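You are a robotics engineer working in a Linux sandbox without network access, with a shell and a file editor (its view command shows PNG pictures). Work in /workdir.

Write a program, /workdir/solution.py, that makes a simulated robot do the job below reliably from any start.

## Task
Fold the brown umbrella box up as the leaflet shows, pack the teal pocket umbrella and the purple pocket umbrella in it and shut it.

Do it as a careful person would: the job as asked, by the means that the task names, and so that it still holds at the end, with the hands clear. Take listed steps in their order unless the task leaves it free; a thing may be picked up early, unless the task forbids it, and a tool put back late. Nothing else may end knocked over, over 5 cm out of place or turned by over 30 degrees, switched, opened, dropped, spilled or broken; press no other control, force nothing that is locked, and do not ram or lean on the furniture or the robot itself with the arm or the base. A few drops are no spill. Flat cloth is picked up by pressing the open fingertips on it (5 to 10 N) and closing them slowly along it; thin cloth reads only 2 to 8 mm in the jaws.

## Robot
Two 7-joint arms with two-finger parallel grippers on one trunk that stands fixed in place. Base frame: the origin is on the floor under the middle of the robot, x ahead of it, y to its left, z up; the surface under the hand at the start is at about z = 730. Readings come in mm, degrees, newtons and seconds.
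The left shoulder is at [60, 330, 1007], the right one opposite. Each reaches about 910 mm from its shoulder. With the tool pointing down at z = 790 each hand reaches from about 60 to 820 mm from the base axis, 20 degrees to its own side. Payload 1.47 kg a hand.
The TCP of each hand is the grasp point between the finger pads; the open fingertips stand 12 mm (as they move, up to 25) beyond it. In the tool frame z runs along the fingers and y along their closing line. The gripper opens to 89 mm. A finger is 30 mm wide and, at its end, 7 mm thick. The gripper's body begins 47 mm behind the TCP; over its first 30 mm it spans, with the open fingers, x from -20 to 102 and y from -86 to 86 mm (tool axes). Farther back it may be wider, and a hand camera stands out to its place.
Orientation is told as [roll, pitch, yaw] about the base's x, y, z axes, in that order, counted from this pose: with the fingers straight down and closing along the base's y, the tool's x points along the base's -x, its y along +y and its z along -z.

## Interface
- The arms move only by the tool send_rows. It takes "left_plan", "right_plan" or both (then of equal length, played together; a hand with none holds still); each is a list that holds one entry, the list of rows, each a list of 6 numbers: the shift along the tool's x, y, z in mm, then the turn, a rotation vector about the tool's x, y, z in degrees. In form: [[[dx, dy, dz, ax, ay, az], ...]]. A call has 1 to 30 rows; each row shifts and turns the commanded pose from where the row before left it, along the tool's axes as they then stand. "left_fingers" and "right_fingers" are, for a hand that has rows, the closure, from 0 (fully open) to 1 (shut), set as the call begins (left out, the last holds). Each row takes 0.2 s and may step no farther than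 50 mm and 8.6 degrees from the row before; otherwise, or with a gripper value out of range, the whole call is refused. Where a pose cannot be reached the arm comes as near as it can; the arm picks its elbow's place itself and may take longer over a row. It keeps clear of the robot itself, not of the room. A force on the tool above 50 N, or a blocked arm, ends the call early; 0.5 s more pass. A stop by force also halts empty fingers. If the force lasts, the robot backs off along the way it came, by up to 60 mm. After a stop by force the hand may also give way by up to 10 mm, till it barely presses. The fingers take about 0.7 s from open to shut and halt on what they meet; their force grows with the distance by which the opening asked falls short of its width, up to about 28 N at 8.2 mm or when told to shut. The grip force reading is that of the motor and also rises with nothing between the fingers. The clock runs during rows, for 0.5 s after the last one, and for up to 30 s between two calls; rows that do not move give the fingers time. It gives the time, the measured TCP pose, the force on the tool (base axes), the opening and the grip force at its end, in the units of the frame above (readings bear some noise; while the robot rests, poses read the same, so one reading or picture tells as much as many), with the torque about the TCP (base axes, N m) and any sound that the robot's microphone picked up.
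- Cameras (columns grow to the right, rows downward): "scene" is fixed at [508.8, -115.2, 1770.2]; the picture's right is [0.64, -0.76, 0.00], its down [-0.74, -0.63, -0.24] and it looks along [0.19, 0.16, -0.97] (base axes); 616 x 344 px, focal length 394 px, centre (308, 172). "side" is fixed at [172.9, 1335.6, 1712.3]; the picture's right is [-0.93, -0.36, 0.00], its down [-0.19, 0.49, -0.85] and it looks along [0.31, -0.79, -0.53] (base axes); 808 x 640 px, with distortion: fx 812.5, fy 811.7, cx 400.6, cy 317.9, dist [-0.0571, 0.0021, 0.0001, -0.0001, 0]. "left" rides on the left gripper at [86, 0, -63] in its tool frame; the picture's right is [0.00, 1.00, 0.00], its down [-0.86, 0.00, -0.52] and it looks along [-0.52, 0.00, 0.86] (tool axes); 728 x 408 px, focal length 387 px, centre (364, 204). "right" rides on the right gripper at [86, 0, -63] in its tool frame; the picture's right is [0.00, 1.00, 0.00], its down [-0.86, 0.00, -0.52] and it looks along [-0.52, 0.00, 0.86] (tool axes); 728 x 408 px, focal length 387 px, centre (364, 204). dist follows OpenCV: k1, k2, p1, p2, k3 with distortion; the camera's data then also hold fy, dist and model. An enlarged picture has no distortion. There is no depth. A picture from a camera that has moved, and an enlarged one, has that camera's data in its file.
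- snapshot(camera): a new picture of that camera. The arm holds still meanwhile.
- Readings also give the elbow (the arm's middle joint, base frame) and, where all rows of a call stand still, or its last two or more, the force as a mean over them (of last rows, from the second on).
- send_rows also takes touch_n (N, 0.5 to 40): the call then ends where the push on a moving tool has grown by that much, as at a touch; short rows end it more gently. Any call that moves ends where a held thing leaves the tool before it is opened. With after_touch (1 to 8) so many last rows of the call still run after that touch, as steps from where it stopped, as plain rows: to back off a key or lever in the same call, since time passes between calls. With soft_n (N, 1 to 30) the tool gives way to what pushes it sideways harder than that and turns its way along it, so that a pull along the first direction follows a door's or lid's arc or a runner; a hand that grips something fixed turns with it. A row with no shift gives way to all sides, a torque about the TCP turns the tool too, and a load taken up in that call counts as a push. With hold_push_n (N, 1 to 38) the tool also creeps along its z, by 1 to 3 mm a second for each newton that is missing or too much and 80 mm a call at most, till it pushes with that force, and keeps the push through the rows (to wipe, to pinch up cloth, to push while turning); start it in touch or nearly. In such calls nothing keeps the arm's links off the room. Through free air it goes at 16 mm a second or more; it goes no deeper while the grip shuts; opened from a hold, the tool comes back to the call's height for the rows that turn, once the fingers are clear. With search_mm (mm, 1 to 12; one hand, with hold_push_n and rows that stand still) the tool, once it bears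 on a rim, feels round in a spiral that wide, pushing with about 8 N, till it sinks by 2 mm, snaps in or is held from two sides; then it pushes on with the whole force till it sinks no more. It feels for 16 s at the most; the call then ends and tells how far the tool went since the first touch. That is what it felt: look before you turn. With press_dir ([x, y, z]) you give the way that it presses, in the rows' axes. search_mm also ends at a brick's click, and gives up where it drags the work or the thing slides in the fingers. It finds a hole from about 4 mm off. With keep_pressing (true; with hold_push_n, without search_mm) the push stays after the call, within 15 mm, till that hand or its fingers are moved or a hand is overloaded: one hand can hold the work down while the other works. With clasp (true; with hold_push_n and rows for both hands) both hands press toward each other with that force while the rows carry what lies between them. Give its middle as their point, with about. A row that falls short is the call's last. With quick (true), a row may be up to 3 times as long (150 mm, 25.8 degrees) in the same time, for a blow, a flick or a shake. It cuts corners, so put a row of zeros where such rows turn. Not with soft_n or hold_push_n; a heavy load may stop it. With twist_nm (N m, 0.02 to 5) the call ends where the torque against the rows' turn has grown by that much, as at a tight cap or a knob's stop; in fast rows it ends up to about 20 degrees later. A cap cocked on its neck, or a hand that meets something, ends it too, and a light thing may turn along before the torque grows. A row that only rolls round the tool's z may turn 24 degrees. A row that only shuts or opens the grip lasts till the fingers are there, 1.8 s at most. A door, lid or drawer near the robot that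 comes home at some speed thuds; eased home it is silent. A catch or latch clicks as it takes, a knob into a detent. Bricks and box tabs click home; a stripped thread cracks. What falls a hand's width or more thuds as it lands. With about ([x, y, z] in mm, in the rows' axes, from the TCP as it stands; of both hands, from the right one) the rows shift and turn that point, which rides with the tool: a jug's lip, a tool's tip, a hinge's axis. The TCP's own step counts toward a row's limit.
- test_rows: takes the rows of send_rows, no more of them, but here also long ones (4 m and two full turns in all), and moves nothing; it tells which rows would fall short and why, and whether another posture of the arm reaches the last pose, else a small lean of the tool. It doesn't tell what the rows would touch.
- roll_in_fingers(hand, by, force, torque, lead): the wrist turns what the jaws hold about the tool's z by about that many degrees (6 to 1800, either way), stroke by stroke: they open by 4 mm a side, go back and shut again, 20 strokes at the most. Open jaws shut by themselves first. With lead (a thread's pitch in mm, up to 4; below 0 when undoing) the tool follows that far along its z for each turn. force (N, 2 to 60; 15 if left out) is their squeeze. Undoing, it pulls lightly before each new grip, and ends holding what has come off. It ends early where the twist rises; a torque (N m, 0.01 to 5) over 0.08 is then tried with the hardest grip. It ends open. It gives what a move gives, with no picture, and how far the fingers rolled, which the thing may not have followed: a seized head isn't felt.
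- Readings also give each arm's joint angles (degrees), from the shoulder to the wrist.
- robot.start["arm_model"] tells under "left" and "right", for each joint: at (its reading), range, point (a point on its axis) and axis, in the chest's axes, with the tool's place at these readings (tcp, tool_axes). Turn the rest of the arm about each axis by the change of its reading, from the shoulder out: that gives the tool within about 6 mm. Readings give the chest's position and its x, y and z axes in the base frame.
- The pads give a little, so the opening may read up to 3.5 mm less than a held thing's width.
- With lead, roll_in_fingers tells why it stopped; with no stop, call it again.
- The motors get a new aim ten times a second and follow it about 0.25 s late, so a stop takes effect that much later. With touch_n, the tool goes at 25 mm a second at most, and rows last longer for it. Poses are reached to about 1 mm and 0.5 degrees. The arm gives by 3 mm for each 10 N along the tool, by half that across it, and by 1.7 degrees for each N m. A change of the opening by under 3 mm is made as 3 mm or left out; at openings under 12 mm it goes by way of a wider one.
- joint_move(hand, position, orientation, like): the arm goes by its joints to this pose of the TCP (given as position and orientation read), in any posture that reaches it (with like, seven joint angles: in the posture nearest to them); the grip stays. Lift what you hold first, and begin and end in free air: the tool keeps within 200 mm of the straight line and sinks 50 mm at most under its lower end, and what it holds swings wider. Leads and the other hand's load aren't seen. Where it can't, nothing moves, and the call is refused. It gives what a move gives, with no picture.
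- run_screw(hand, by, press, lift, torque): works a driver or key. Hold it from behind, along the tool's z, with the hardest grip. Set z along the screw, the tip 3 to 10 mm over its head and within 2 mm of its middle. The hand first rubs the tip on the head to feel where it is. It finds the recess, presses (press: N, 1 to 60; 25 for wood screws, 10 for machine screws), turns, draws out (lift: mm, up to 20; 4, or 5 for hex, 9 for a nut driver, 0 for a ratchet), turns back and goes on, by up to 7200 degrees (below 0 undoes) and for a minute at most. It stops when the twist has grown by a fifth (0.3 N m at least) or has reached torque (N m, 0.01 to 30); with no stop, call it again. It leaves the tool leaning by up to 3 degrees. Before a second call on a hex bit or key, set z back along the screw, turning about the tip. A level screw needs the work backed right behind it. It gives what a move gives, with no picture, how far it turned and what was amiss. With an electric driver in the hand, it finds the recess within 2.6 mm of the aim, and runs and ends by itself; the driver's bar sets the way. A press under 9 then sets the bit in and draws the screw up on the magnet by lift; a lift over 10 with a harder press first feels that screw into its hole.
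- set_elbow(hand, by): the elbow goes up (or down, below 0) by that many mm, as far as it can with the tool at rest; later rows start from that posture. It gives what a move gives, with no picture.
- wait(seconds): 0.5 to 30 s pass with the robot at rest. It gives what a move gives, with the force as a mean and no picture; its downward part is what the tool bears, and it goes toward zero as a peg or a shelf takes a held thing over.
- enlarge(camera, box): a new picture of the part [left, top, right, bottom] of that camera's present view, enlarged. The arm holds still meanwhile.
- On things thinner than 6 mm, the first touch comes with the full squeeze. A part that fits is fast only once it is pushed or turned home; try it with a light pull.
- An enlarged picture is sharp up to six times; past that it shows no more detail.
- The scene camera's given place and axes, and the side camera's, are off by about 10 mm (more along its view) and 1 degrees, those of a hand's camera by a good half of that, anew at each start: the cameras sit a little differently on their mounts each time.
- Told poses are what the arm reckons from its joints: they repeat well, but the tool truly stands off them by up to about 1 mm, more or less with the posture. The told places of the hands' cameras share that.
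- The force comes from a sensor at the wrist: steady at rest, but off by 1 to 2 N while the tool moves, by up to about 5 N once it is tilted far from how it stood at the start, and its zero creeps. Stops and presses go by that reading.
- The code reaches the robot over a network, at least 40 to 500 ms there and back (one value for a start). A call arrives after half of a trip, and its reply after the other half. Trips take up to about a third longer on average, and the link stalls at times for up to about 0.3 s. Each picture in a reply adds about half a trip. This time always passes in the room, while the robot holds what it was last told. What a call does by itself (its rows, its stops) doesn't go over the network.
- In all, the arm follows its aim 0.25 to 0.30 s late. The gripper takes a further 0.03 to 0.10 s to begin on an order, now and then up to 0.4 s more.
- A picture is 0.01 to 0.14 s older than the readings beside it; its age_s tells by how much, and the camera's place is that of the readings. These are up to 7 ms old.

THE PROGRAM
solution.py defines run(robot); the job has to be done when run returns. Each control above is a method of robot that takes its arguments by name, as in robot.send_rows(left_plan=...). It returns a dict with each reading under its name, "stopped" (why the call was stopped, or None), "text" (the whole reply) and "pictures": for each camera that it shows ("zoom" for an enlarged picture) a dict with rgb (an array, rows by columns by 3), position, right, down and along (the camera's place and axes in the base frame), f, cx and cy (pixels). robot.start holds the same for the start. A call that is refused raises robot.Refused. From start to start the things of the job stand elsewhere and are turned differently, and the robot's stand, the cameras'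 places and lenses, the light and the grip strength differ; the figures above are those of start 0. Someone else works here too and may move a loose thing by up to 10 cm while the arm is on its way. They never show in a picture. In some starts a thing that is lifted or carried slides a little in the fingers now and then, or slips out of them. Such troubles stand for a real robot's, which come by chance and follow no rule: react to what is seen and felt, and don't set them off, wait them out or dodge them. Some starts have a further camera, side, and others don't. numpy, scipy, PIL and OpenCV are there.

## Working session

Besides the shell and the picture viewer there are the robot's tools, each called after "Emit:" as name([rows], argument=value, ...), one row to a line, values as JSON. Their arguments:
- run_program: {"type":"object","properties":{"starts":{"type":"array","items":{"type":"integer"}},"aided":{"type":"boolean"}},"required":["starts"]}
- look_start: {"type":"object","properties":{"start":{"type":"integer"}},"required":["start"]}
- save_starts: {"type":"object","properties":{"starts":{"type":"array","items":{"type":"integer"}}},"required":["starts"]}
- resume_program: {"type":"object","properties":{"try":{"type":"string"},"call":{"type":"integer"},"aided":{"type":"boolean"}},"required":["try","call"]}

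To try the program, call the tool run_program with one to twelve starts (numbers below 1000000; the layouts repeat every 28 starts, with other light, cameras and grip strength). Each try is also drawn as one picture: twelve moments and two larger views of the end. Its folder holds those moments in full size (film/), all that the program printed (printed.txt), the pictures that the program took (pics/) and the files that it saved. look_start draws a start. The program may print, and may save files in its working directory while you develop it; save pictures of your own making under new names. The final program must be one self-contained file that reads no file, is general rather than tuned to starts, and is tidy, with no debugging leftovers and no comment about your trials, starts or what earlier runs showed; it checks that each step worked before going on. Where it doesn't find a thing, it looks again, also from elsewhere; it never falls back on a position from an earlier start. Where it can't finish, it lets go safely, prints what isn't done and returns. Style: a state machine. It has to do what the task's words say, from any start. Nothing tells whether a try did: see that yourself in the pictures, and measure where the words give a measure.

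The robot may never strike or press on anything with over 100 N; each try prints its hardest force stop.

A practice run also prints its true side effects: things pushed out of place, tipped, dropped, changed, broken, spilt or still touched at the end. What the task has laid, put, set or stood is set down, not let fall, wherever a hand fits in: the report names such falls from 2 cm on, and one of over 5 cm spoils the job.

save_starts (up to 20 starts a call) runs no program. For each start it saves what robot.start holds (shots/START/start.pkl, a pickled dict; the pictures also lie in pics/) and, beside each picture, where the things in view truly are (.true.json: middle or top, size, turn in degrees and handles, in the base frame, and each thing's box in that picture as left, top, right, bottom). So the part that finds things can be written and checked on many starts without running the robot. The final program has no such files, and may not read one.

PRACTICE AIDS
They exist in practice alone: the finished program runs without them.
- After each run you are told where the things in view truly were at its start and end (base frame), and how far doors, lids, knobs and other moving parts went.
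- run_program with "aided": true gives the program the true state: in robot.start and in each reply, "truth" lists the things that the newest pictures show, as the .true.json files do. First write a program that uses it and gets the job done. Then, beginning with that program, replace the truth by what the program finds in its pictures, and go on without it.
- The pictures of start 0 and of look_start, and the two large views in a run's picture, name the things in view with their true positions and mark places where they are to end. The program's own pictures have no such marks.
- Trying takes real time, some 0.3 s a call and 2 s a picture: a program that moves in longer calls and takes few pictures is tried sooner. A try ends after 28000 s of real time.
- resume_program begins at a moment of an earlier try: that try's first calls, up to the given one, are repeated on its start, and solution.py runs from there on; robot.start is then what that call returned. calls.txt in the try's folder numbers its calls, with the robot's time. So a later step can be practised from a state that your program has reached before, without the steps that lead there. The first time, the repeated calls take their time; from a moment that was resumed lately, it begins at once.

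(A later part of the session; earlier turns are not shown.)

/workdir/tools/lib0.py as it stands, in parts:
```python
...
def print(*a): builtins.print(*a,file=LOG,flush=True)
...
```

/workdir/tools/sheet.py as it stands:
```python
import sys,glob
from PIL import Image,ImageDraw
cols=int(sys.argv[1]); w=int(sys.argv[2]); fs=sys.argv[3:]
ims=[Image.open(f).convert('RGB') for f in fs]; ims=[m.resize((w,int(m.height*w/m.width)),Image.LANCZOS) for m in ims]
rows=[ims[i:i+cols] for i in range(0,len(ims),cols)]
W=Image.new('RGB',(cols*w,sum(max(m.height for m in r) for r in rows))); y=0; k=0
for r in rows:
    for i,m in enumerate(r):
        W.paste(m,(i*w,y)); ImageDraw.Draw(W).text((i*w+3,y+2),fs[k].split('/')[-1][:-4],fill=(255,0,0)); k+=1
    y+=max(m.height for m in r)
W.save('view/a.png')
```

Emit:
run_program(starts=[3024,3025,3026,3027], aided=false)

```text
start 3024: the program ran to its end; ended at 689 s after 317 calls; force stops 0; side effects: none; picture: runs/049_start3024/film.png
truly, at the start (base frame, mm): brown umbrella box middle [607.0, -7.0, 731.0], turned -61.0 degrees; teal pocket umbrella middle [596.0, 279.0, 744.0], turned -105.0 degrees; brown umbrella box inside top [608.0, -6.0, 733.0], turned -61.0 degrees; purple pocket umbrella middle [606.0, -276.0, 744.0], turned -72.0 degrees; brown umbrella box right front ear middle [588.0, -158.0, 731.0], turned to -0.0 degrees (shut 90.0, open 0.0); brown umbrella box inner wall middle [487.0, -74.0, 731.0], turned to 0.0 degrees (shut 90.0, open 0.0); brown umbrella box wall top middle [508.0, -62.0, 731.0], turned to -0.0 degrees (shut 90.0, open 0.0); brown umbrella box front wall middle [530.0, -50.0, 731.0], turned to -0.0 degrees (shut 90.0, open 0.0); brown umbrella box left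 front ear middle [468.0, 57.0, 731.0], turned to -0.0 degrees (shut 90.0, open 0.0); brown umbrella box left side middle [546.0, 101.0, 731.0], turned to 0.0 degrees (shut 90.0, open 0.0); brown umbrella box right side middle [667.0, -114.0, 731.0], turned to 0.0 degrees (shut 90.0, open 0.0); brown umbrella box left back ear middle [623.0, 143.0, 731.0], turned to 0.0 degrees (shut 90.0, open 0.0); brown umbrella box left lid wing middle [703.0, 177.0, 731.0], turned to 0.0 degrees (shut 90.0, open 0.0); brown umbrella box back wall middle [684.0, 37.0, 731.0], turned to -0.0 degrees (shut 90.0, open 0.0); brown umbrella box right back ear middle [743.0, -71.0, 731.0], turned to 0.0 degrees (shut 90.0, open 0.0)
truly, at the end (base frame, mm): brown umbrella box middle [522.0, -110.0, 731.0], turned 0.0 degrees; teal pocket umbrella middle [520.0, -74.0, 747.0], turned -90.0 degrees; brown umbrella box inside top [522.0, -109.0, 733.0], turned 0.0 degrees; purple pocket umbrella middle [523.0, -132.0, 747.0], turned -90.0 degrees; brown umbrella box wall top middle [522.0, -174.0, 775.0], turned to 85.3 degrees (shut 90.0, open 0.0); brown umbrella box lid flap middle [522.0, -166.0, 756.0], turned to 86.1 degrees (shut 90.0, open 0.0); brown umbrella box front wall middle [522.0, -177.0, 753.0], turned to 89.3 degrees (shut 90.0, open 0.0); brown umbrella box inner wall middle [522.0, -170.0, 754.0], turned to 93.7 degrees (shut 90.0, open 0.0); brown umbrella box lid middle [522.0, -103.0, 774.0], turned to 93.3 degrees (shut 90.0, open 0.0); brown umbrella box right front ear middle [597.0, -174.0, 753.0], turned to 89.5 degrees (shut 90.0, open 0.0); brown umbrella box left front ear middle [447.0, -174.0, 753.0], turned to 89.5 degrees (shut 90.0, open 0.0); brown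 umbrella box right lid wing middle [620.0, -106.0, 758.0], turned to 87.4 degrees (shut 90.0, open 0.0); brown umbrella box left lid wing middle [424.0, -106.0, 758.0], turned to 87.3 degrees (shut 90.0, open 0.0); brown umbrella box right side middle [624.0, -110.0, 753.0], turned to 89.2 degrees (shut 90.0, open 0.0); brown umbrella box left side middle [420.0, -110.0, 753.0], turned to 89.2 degrees (shut 90.0, open 0.0); brown umbrella box back wall middle [522.0, -43.0, 753.0], turned to 87.1 degrees (shut 90.0, open 0.0)
truly, parts that move: brown umbrella box right front ear turns from 90 (shut) to 0 (open) degrees: -0 at the start, -22.1 to 132.1 on the way, 89.5 at the end; brown umbrella box inner wall turns from 90 (shut) to 0 (open) degrees: 0 at the start, 0 to 109 on the way, 93.7 at the end; brown umbrella box wall top turns from 90 (shut) to 0 (open) degrees: -0 at the start, -0 to 97.7 on the way, 85.3 at the end; brown umbrella box front wall turns from 90 (shut) to 0 (open) degrees: -0 at the start, -0 to 90.7 on the way, 89.3 at the end; brown umbrella box left front ear turns from 90 (shut) to 0 (open) degrees: -0 at the start, -13.9 to 135.1 on the way, 89.5 at the end; brown umbrella box left side turns from 90 (shut) to 0 (open) degrees: 0 at the start, 0 to 141 on the way, 89.2 at the end; brown umbrella box right side turns from 90 (shut) to 0 (open) degrees: 0 at the start, 0 to 143.9 on the way, 89.2 at the end; brown umbrella box left back ear turns from 90 (shut) to 0 (open) degrees: 0 at the start, -13.9 to 153.9 on the way, 84.3 at the end
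The box is folded, packed and shut.

start 3025: the program ran to its end; ended at 732 s after 315 calls; force stops 0; side effects: none; picture: runs/049_start3025/film.png
truly, at the start (base frame, mm): brown umbrella box middle [536.0, 41.0, 731.0], turned -108.0 degrees; teal pocket umbrella middle [580.0, 268.0, 744.0], turned -100.0 degrees; brown umbrella box inside top [537.0, 41.0, 733.0], turned -108.0 degrees; purple pocket umbrella middle [552.0, -279.0, 744.0], turned -99.0 degrees; brown umbrella box right lid wing middle [665.0, -121.0, 731.0], turned to 0.0 degrees (shut 90.0, open 0.0); brown umbrella box right back ear middle [580.0, -103.0, 731.0], turned to 0.0 degrees (shut 90.0, open 0.0); brown umbrella box left front ear middle [489.0, 186.0, 731.0], turned to -0.0 degrees (shut 90.0, open 0.0); brown umbrella box inner wall middle [405.0, 85.0, 731.0], turned to 0.0 degrees (shut 90.0, open 0.0); brown umbrella box wall top middle [428.0, 77.0, 731.0], turned to -0.0 degrees (shut 90.0, open 0.0); brown umbrella box right side middle [497.0, -76.0, 731.0], turned to 0.0 degrees (shut 90.0, open 0.0); brown umbrella box front wall middle [452.0, 69.0, 731.0], turned to -0.0 degrees (shut 90.0, open 0.0); brown umbrella box lid middle [698.0, -13.0, 731.0], turned to -0.0 degrees (shut 90.0, open 0.0); brown umbrella box left side middle [574.0, 158.0, 731.0], turned to 0.0 degrees (shut 90.0, open 0.0); brown umbrella box back wall middle [619.0, 13.0, 731.0], turned to -0.0 degrees (shut 90.0, open 0.0); brown umbrella box lid flap middle [773.0, -38.0, 731.0], turned to 0.0 degrees (shut 90.0, open 0.0); brown umbrella box right front ear middle [411.0, -47.0, 731.0], turned to -0.0 degrees (shut 90.0, open 0.0)
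truly, at the end (base frame, mm): brown umbrella box middle [468.0, -119.0, 731.0], turned 0.0 degrees; teal pocket umbrella middle [464.0, -82.0, 747.0], turned -91.0 degrees; brown umbrella box inside top [468.0, -117.0, 733.0], turned 0.0 degrees; purple pocket umbrella middle [466.0, -137.0, 747.0], turned -90.0 degrees; brown umbrella box wall top middle [468.0, -182.0, 775.0], turned to 86.7 degrees (shut 90.0, open 0.0); brown umbrella box lid flap middle [468.0, -174.0, 757.0], turned to 86.2 degrees (shut 90.0, open 0.0); brown umbrella box front wall middle [468.0, -186.0, 753.0], turned to 89.3 degrees (shut 90.0, open 0.0); brown umbrella box inner wall middle [468.0, -178.0, 754.0], turned to 92.3 degrees (shut 90.0, open 0.0); brown umbrella box lid middle [468.0, -112.0, 774.0], turned to 93.2 degrees (shut 90.0, open 0.0); brown umbrella box left front ear middle [393.0, -182.0, 753.0], turned to 89.5 degrees (shut 90.0, open 0.0); brown umbrella box right front ear middle [542.0, -182.0, 753.0], turned to 89.5 degrees (shut 90.0, open 0.0); brown umbrella box left lid wing middle [370.0, -114.0, 758.0], turned to 87.3 degrees (shut 90.0, open 0.0); brown umbrella box right lid wing middle [566.0, -114.0, 758.0], turned to 87.4 degrees (shut 90.0, open 0.0); brown umbrella box left side middle [366.0, -119.0, 753.0], turned to 89.1 degrees (shut 90.0, open 0.0); brown umbrella box right side middle [569.0, -119.0, 753.0], turned to 89.6 degrees (shut 90.0, open 0.0); brown umbrella box back wall middle [468.0, -51.0, 753.0], turned to 87.0 degrees (shut 90.0, open 0.0)
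truly, parts that move: brown umbrella box right lid wing turns from 90 (shut) to 0 (open) degrees: 0 at the start, 0 to 145.6 on the way, 87.4 at the end; brown umbrella box right back ear turns from 90 (shut) to 0 (open) degrees: 0 at the start, -16.1 to 155.6 on the way, 85.5 at the end; brown umbrella box left front ear turns from 90 (shut) to 0 (open) degrees: -0 at the start, -19.4 to 134.1 on the way, 89.5 at the end; brown umbrella box inner wall turns from 90 (shut) to 0 (open) degrees: 0 at the start, 0 to 108.1 on the way, 92.3 at the end; brown umbrella box wall top turns from 90 (shut) to 0 (open) degrees: -0 at the start, -0 to 97.9 on the way, 86.7 at the end; brown umbrella box right side turns from 90 (shut) to 0 (open) degrees: 0 at the start, 0 to 141.8 on the way, 89.6 at the end; brown umbrella box front wall turns from 90 (shut) to 0 (open) degrees: -0 at the start, -0 to 90.7 on the way, 89.3 at the end; brown umbrella box lid turns from 90 (shut) to 0 (open) degrees: -0 at the start, -0.1 to 93.2 on the way, 93.2 at the end
The box is folded, packed and shut.

start 3026: the program ran to its end; ended at 670 s after 314 calls; force stops 0; side effects: none; picture: runs/049_start3026/film.png
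truly, at the start (base frame, mm): brown umbrella box middle [540.0, -34.0, 731.0], turned -108.0 degrees; teal pocket umbrella middle [586.0, 241.0, 744.0], turned -103.0 degrees; brown umbrella box inside top [541.0, -35.0, 733.0], turned -108.0 degrees; purple pocket umbrella middle [554.0, -289.0, 744.0], turned -111.0 degrees; brown umbrella box left front ear middle [492.0, 111.0, 731.0], turned to -0.0 degrees (shut 90.0, open 0.0); brown umbrella box left side middle [578.0, 83.0, 731.0], turned to 0.0 degrees (shut 90.0, open 0.0); brown umbrella box wall top middle [432.0, 1.0, 731.0], turned to -0.0 degrees (shut 90.0, open 0.0); brown umbrella box front wall middle [456.0, -7.0, 731.0], turned to -0.0 degrees (shut 90.0, open 0.0); brown umbrella box inner wall middle [409.0, 8.0, 731.0], turned to 0.0 degrees (shut 90.0, open 0.0); brown umbrella box right back ear middle [585.0, -178.0, 731.0], turned to 0.0 degrees (shut 90.0, open 0.0); brown umbrella box right lid wing middle [670.0, -195.0, 731.0], turned to 0.0 degrees (shut 90.0, open 0.0); brown umbrella box right side middle [502.0, -151.0, 731.0], turned to 0.0 degrees (shut 90.0, open 0.0); brown umbrella box left back ear middle [661.0, 56.0, 731.0], turned to 0.0 degrees (shut 90.0, open 0.0); brown umbrella box right front ear middle [416.0, -123.0, 731.0], turned to -0.0 degrees (shut 90.0, open 0.0); brown umbrella box back wall middle [624.0, -62.0, 731.0], turned to -0.0 degrees (shut 90.0, open 0.0); brown umbrella box lid middle [703.0, -87.0, 731.0], turned to -0.0 degrees (shut 90.0, open 0.0)
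truly, at the end (base frame, mm): brown umbrella box middle [471.0, 93.0, 731.0], turned 180.0 degrees; teal pocket umbrella middle [470.0, 114.0, 747.0], turned -90.0 degrees; brown umbrella box inside top [471.0, 91.0, 733.0], turned 180.0 degrees; purple pocket umbrella middle [470.0, 55.0, 747.0], turned -90.0 degrees; brown umbrella box wall top middle [471.0, 156.0, 775.0], turned to 86.3 degrees (shut 90.0, open 0.0); brown umbrella box lid flap middle [471.0, 148.0, 757.0], turned to 86.2 degrees (shut 90.0, open 0.0); brown umbrella box front wall middle [471.0, 159.0, 753.0], turned to 89.3 degrees (shut 90.0, open 0.0); brown umbrella box inner wall middle [471.0, 152.0, 754.0], turned to 92.7 degrees (shut 90.0, open 0.0); brown umbrella box lid middle [471.0, 85.0, 774.0], turned to 93.3 degrees (shut 90.0, open 0.0); brown umbrella box right front ear middle [396.0, 156.0, 753.0], turned to 89.5 degrees (shut 90.0, open 0.0); brown umbrella box left front ear middle [546.0, 156.0, 753.0], turned to 89.5 degrees (shut 90.0, open 0.0); brown umbrella box right lid wing middle [373.0, 88.0, 758.0], turned to 87.3 degrees (shut 90.0, open 0.0); brown umbrella box left lid wing middle [569.0, 88.0, 758.0], turned to 87.3 degrees (shut 90.0, open 0.0); brown umbrella box right side middle [369.0, 93.0, 753.0], turned to 89.2 degrees (shut 90.0, open 0.0); brown umbrella box left side middle [573.0, 93.0, 753.0], turned to 89.1 degrees (shut 90.0, open 0.0); brown umbrella box back wall middle [471.0, 25.0, 753.0], turned to 87.0 degrees (shut 90.0, open 0.0)
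truly, parts that move: brown umbrella box left front ear turns from 90 (shut) to 0 (open) degrees: -0 at the start, -20.9 to 134.2 on the way, 89.5 at the end; brown umbrella box left side turns from 90 (shut) to 0 (open) degrees: 0 at the start, 0 to 143.5 on the way, 89.1 at the end; brown umbrella box wall top turns from 90 (shut) to 0 (open) degrees: -0 at the start, -0 to 98.1 on the way, 86.3 at the end; brown umbrella box front wall turns from 90 (shut) to 0 (open) degrees: -0 at the start, -0 to 90.6 on the way, 89.3 at the end; brown umbrella box inner wall turns from 90 (shut) to 0 (open) degrees: 0 at the start, 0 to 110.4 on the way, 92.7 at the end; brown umbrella box right back ear turns from 90 (shut) to 0 (open) degrees: 0 at the start, -17 to 154.6 on the way, 84.6 at the end; brown umbrella box right lid wing turns from 90 (shut) to 0 (open) degrees: 0 at the start, 0 to 146.7 on the way, 87.3 at the end; brown umbrella box right side turns from 90 (shut) to 0 (open) degrees: 0 at the start, 0 to 142.1 on the way, 89.2 at the end
The box is folded, packed and shut.

start 3027: the program ran to its end; ended at 665 s after 337 calls; force stops 0; side effects: none; picture: runs/049_start3027/film.png
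truly, at the start (base frame, mm): brown umbrella box middle [583.0, -110.0, 731.0], turned -54.0 degrees; teal pocket umbrella middle [597.0, 174.0, 744.0], turned -89.0 degrees; brown umbrella box inside top [584.0, -109.0, 733.0], turned -54.0 degrees; purple pocket umbrella middle [608.0, -343.0, 744.0], turned -53.0 degrees; brown umbrella box inner wall middle [471.0, -190.0, 731.0], turned to 0.0 degrees (shut 90.0, open 0.0); brown umbrella box wall top middle [491.0, -176.0, 731.0], turned to -0.0 degrees (shut 90.0, open 0.0); brown umbrella box front wall middle [511.0, -161.0, 731.0], turned to -0.0 degrees (shut 90.0, open 0.0); brown umbrella box right front ear middle [581.0, -262.0, 731.0], turned to -0.0 degrees (shut 90.0, open 0.0); brown umbrella box left front ear middle [438.0, -62.0, 731.0], turned to -0.0 degrees (shut 90.0, open 0.0); brown umbrella box right side middle [655.0, -210.0, 731.0], turned to 0.0 degrees (shut 90.0, open 0.0); brown umbrella box left side middle [511.0, -10.0, 731.0], turned to 0.0 degrees (shut 90.0, open 0.0); brown umbrella box left back ear middle [583.0, 41.0, 731.0], turned to 0.0 degrees (shut 90.0, open 0.0); brown umbrella box left lid wing middle [659.0, 83.0, 731.0], turned to 0.0 degrees (shut 90.0, open 0.0); brown umbrella box back wall middle [655.0, -59.0, 731.0], turned to -0.0 degrees (shut 90.0, open 0.0); brown umbrella box right back ear middle [726.0, -159.0, 731.0], turned to 0.0 degrees (shut 90.0, open 0.0); brown umbrella box lid middle [722.0, -10.0, 731.0], turned to -0.0 degrees (shut 90.0, open 0.0)
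truly, at the end (base frame, mm): brown umbrella box middle [519.0, 56.0, 731.0], turned -180.0 degrees; teal pocket umbrella middle [518.0, 75.0, 747.0], turned -91.0 degrees; brown umbrella box inside top [519.0, 54.0, 733.0], turned -180.0 degrees; purple pocket umbrella middle [516.0, 19.0, 747.0], turned -90.0 degrees; brown umbrella box wall top middle [519.0, 119.0, 775.0], turned to 84.4 degrees (shut 90.0, open 0.0); brown umbrella box front wall middle [519.0, 122.0, 753.0], turned to 89.3 degrees (shut 90.0, open 0.0); brown umbrella box lid flap middle [519.0, 111.0, 756.0], turned to 85.9 degrees (shut 90.0, open 0.0); brown umbrella box inner wall middle [519.0, 115.0, 754.0], turned to 94.6 degrees (shut 90.0, open 0.0); brown umbrella box lid middle [519.0, 48.0, 774.0], turned to 93.6 degrees (shut 90.0, open 0.0); brown umbrella box right front ear middle [444.0, 119.0, 753.0], turned to 89.5 degrees (shut 90.0, open 0.0); brown umbrella box left front ear middle [594.0, 119.0, 753.0], turned to 89.5 degrees (shut 90.0, open 0.0); brown umbrella box right lid wing middle [421.0, 51.0, 758.0], turned to 87.4 degrees (shut 90.0, open 0.0); brown umbrella box left lid wing middle [617.0, 51.0, 758.0], turned to 87.4 degrees (shut 90.0, open 0.0); brown umbrella box right side middle [417.0, 55.0, 753.0], turned to 89.2 degrees (shut 90.0, open 0.0); brown umbrella box left side middle [621.0, 56.0, 753.0], turned to 89.2 degrees (shut 90.0, open 0.0); brown umbrella box back wall middle [519.0, -12.0, 753.0], turned to 87.1 degrees (shut 90.0, open 0.0)
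truly, parts that move: brown umbrella box inner wall turns from 90 (shut) to 0 (open) degrees: 0 at the start, 0 to 110.5 on the way, 94.6 at the end; brown umbrella box wall top turns from 90 (shut) to 0 (open) degrees: -0 at the start, -0 to 96.4 on the way, 84.4 at the end; brown umbrella box front wall turns from 90 (shut) to 0 (open) degrees: -0 at the start, -0 to 90.6 on the way, 89.3 at the end; brown umbrella box right front ear turns from 90 (shut) to 0 (open) degrees: -0 at the start, -20.3 to 132.1 on the way, 89.5 at the end; brown umbrella box left front ear turns from 90 (shut) to 0 (open) degrees: -0 at the start, -11.5 to 134.2 on the way, 89.5 at the end; brown umbrella box right side turns from 90 (shut) to 0 (open) degrees: 0 at the start, 0 to 143.4 on the way, 89.2 at the end; brown umbrella box left side turns from 90 (shut) to 0 (open) degrees: 0 at the start, 0 to 139.9 on the way, 89.2 at the end; brown umbrella box left back ear turns from 90 (shut) to 0 (open) degrees: 0 at the start, -11.5 to 155.1 on the way, 84.1 at the end
The box is folded, packed and shut.
```

```bash
cd /workdir && md5sum solution.py /tmp/final_v2.py runs/049_start3027/solution.py; fs=""; for d in runs/048_start* runs/049_start*; do fs="$fs $(ls $d/pics/*_right.png | tail -1)"; done; python3 tools/sheet.py 4 400 $fs
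cat runs/047_start*/printed.txt runs/048_start*/printed.txt runs/049_start*/printed.txt | sed 's/shut\./shut.\n/g' | grep -v '^$' | sort | uniq -c
head -5 runs/049_start3027/calls.txt | cut -c1-200
echo; grep -hoiE "thud[a-z]*|held thing left[^\"]{0,30}|crack[a-z]*" runs/04[789]_start*/calls.txt | sort | uniq -c
for d in runs/047_start3005 runs/049_start3027 runs/048_start3020 runs/048_start3021; do echo $d; ls $d/film; done
```

```text
4c17647f670643565bbfa526407f9758  solution.py
4c17647f670643565bbfa526407f9758  /tmp/final_v2.py
4c17647f670643565bbfa526407f9758  runs/049_start3027/solution.py
     28 The box is folded, packed and shut.
1 2.7 s joint_move
2 4.2 s send_rows
3 4.3 s snapshot
4 4.6 s snapshot
5 10.4 s send_rows

runs/047_start3005
00_0s.png
01_28s.png
02_54s.png
03_91s.png
04_119s.png
05_160s.png
06_201s.png
07_257s.png
08_323s.png
09_448s.png
10_555s.png
11_657s.png
runs/049_start3027
00_0s.png
01_28s.png
02_52s.png
03_90s.png
04_117s.png
05_155s.png
06_194s.png
07_250s.png
08_311s.png
09_434s.png
10_538s.png
11_665s.png
runs/048_start3020
00_0s.png
01_24s.png
02_65s.png
03_87s.png
04_112s.png
05_147s.png
06_213s.png
07_274s.png
08_343s.png
09_427s.png
10_588s.png
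11_664s.png
runs/048_start3021
00_0s.png
01_25s.png
02_62s.png
03_86s.png
04_111s.png
05_140s.png
06_209s.png
07_269s.png
08_334s.png
09_422s.png
10_581s.png
11_679s.png
```

View /workdir/view/a.png

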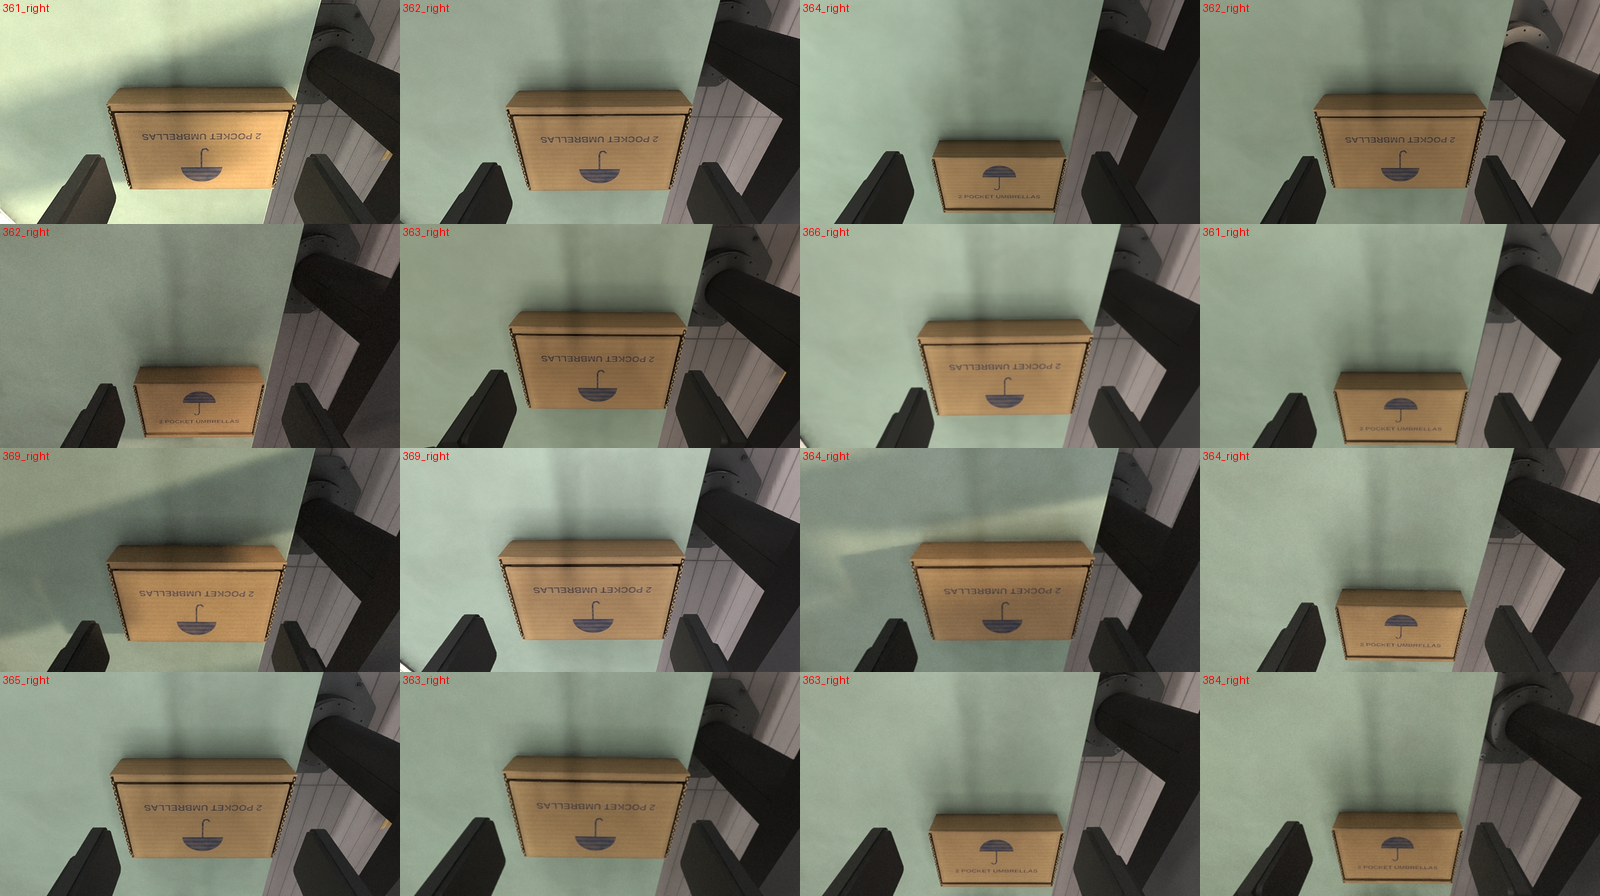

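View /workdir/runs/049_start3027/film.png

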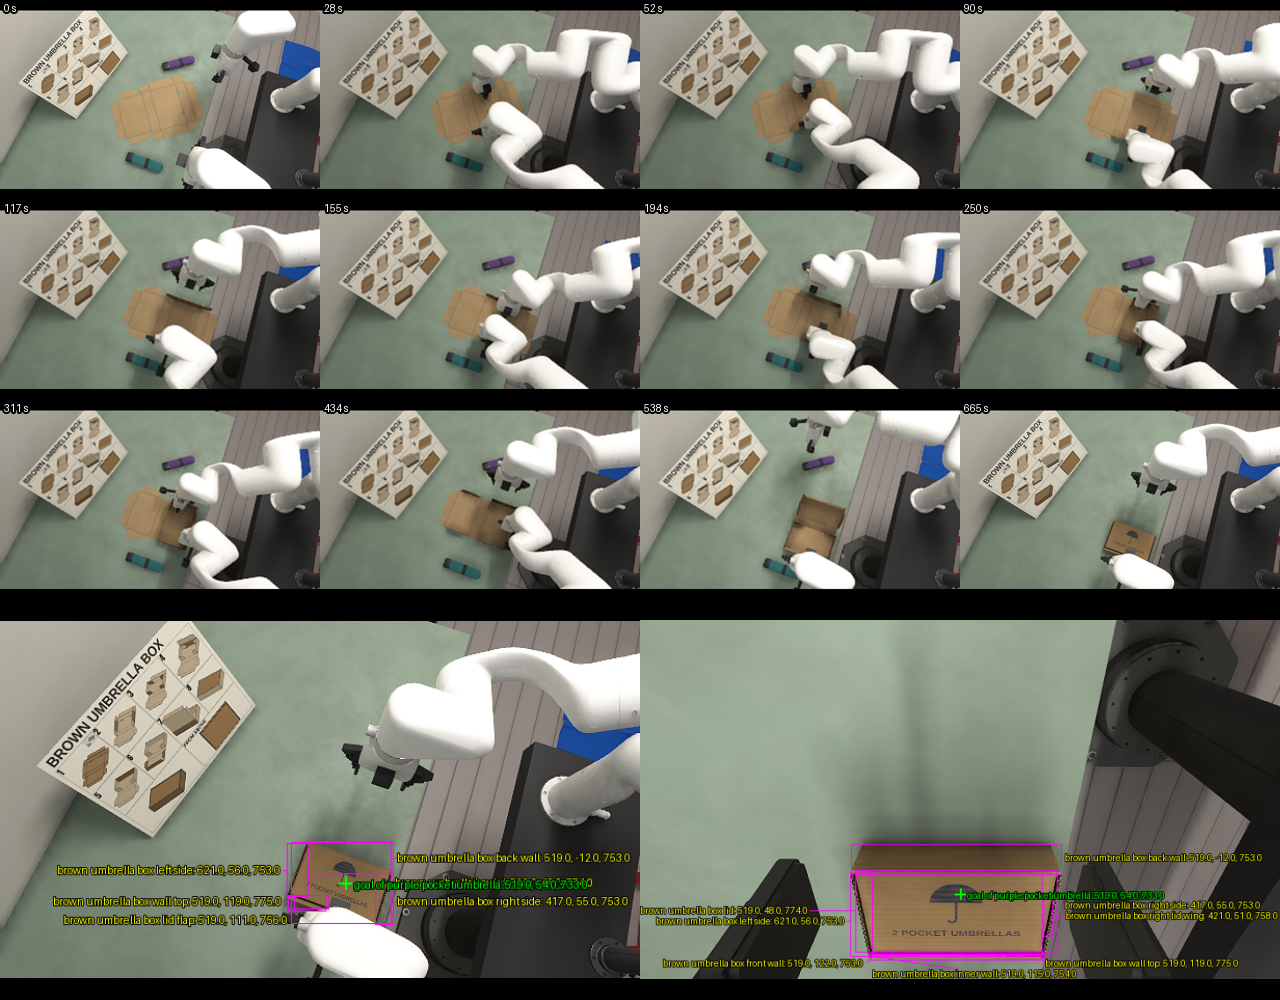

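```bash
cd /workdir && python3 - <<'E'
import difflib,glob
def load(d):
    L=[l.split() for l in open(d+'/calls.txt') if l.strip()]
    return [l[3] for l in L],[float(l[1]) for l in L]
def blocks(d):
    n,t=load(d); out=[]; k=0; t0=0
    for i,name in enumerate(n):
        if name=='snapshot':
            if k: out.append(f'{k}@{t[i]:.0f}')
            k=0
            if out and i and n[i-1]=='snapshot': out[-1]+='*'
        else: k+=1
    return out
for d in ['runs/049_start3026','runs/049_start3027','runs/047_start3005','runs/048_start3020','runs/048_start3021']:
    print(d); print(' '.join(blocks(d)))
E
```

```text
runs/049_start3026
2@6* 1@12* 1@16* 1@18* 1@24* 4@33 13@63* 7@84* 4@93 13@124* 4@133 13@176* 4@186 13@228* 6@242 11@285* 6@299 16@333* 4@342 13@372* 4@383 13@416 1@420 1@424* 7@443* 5@454 13@483* 4@493 15@535* 1@540 5@553 8@569 1@571 1@575* 1@577* 1@582 5@592 8@605 1@607 1@611* 1@613* 16@670*
runs/049_start3027
2@4* 1@11* 1@14* 1@16* 2@23* 4@32 13@59* 8@79* 4@88 13@117* 4@126 13@166* 4@174 13@214* 6@227 12@270* 6@282 18@317* 4@326 14@357* 4@366 13@397 1@401 2@406* 1@410 1@411 10@429* 7@446* 5@456 13@484* 4@493 15@534* 1@538 5@552 8@567 1@569 1@573* 1@575* 1@579 5@588 8@601 1@602 1@606* 1@608* 16@664*
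runs/047_start3005
2@4* 1@10* 1@14* 1@16* 1@20* 4@28 13@58* 7@78* 4@86 13@114* 4@123 13@163* 4@171 13@212* 6@224 11@266* 6@279 17@312* 1@317 1@318 9@336* 4@346 13@375* 4@384 13@416 1@421 1@424* 7@442* 5@452 13@480* 4@488 15@530* 1@534 5@546 8@561 1@563 1@567* 1@569* 1@573 5@583 8@595 1@596 1@600* 1@602* 16@656*
runs/048_start3020
2@5* 1@12* 1@16* 1@18* 1@22* 4@31 13@61* 7@81* 4@90 13@119* 4@129 13@170* 4@179 13@221* 6@235 11@278* 6@291 17@325* 4@334 13@365* 4@374 13@407 1@411 1@415* 7@433* 5@444 13@473* 4@483 15@525* 1@529 5@543 8@558 1@560 1@564* 1@566* 1@571 5@581 8@594 1@596 1@600* 1@602* 1@605* 1@607* 16@663*
runs/048_start3021
3@6* 1@13* 1@17* 1@19* 2@25* 4@34 14@65* 7@86* 4@96 13@127* 4@136 14@179* 4@188 13@231* 6@245 12@289* 6@303 18@339* 4@349 13@380* 4@390 13@422 1@426 1@430* 7@448* 5@459 13@488* 4@498 15@540* 1@544 5@557 8@573 1@576 1@579* 1@582* 1@586 5@597 8@611 1@613 1@617* 1@619* 16@678*
```

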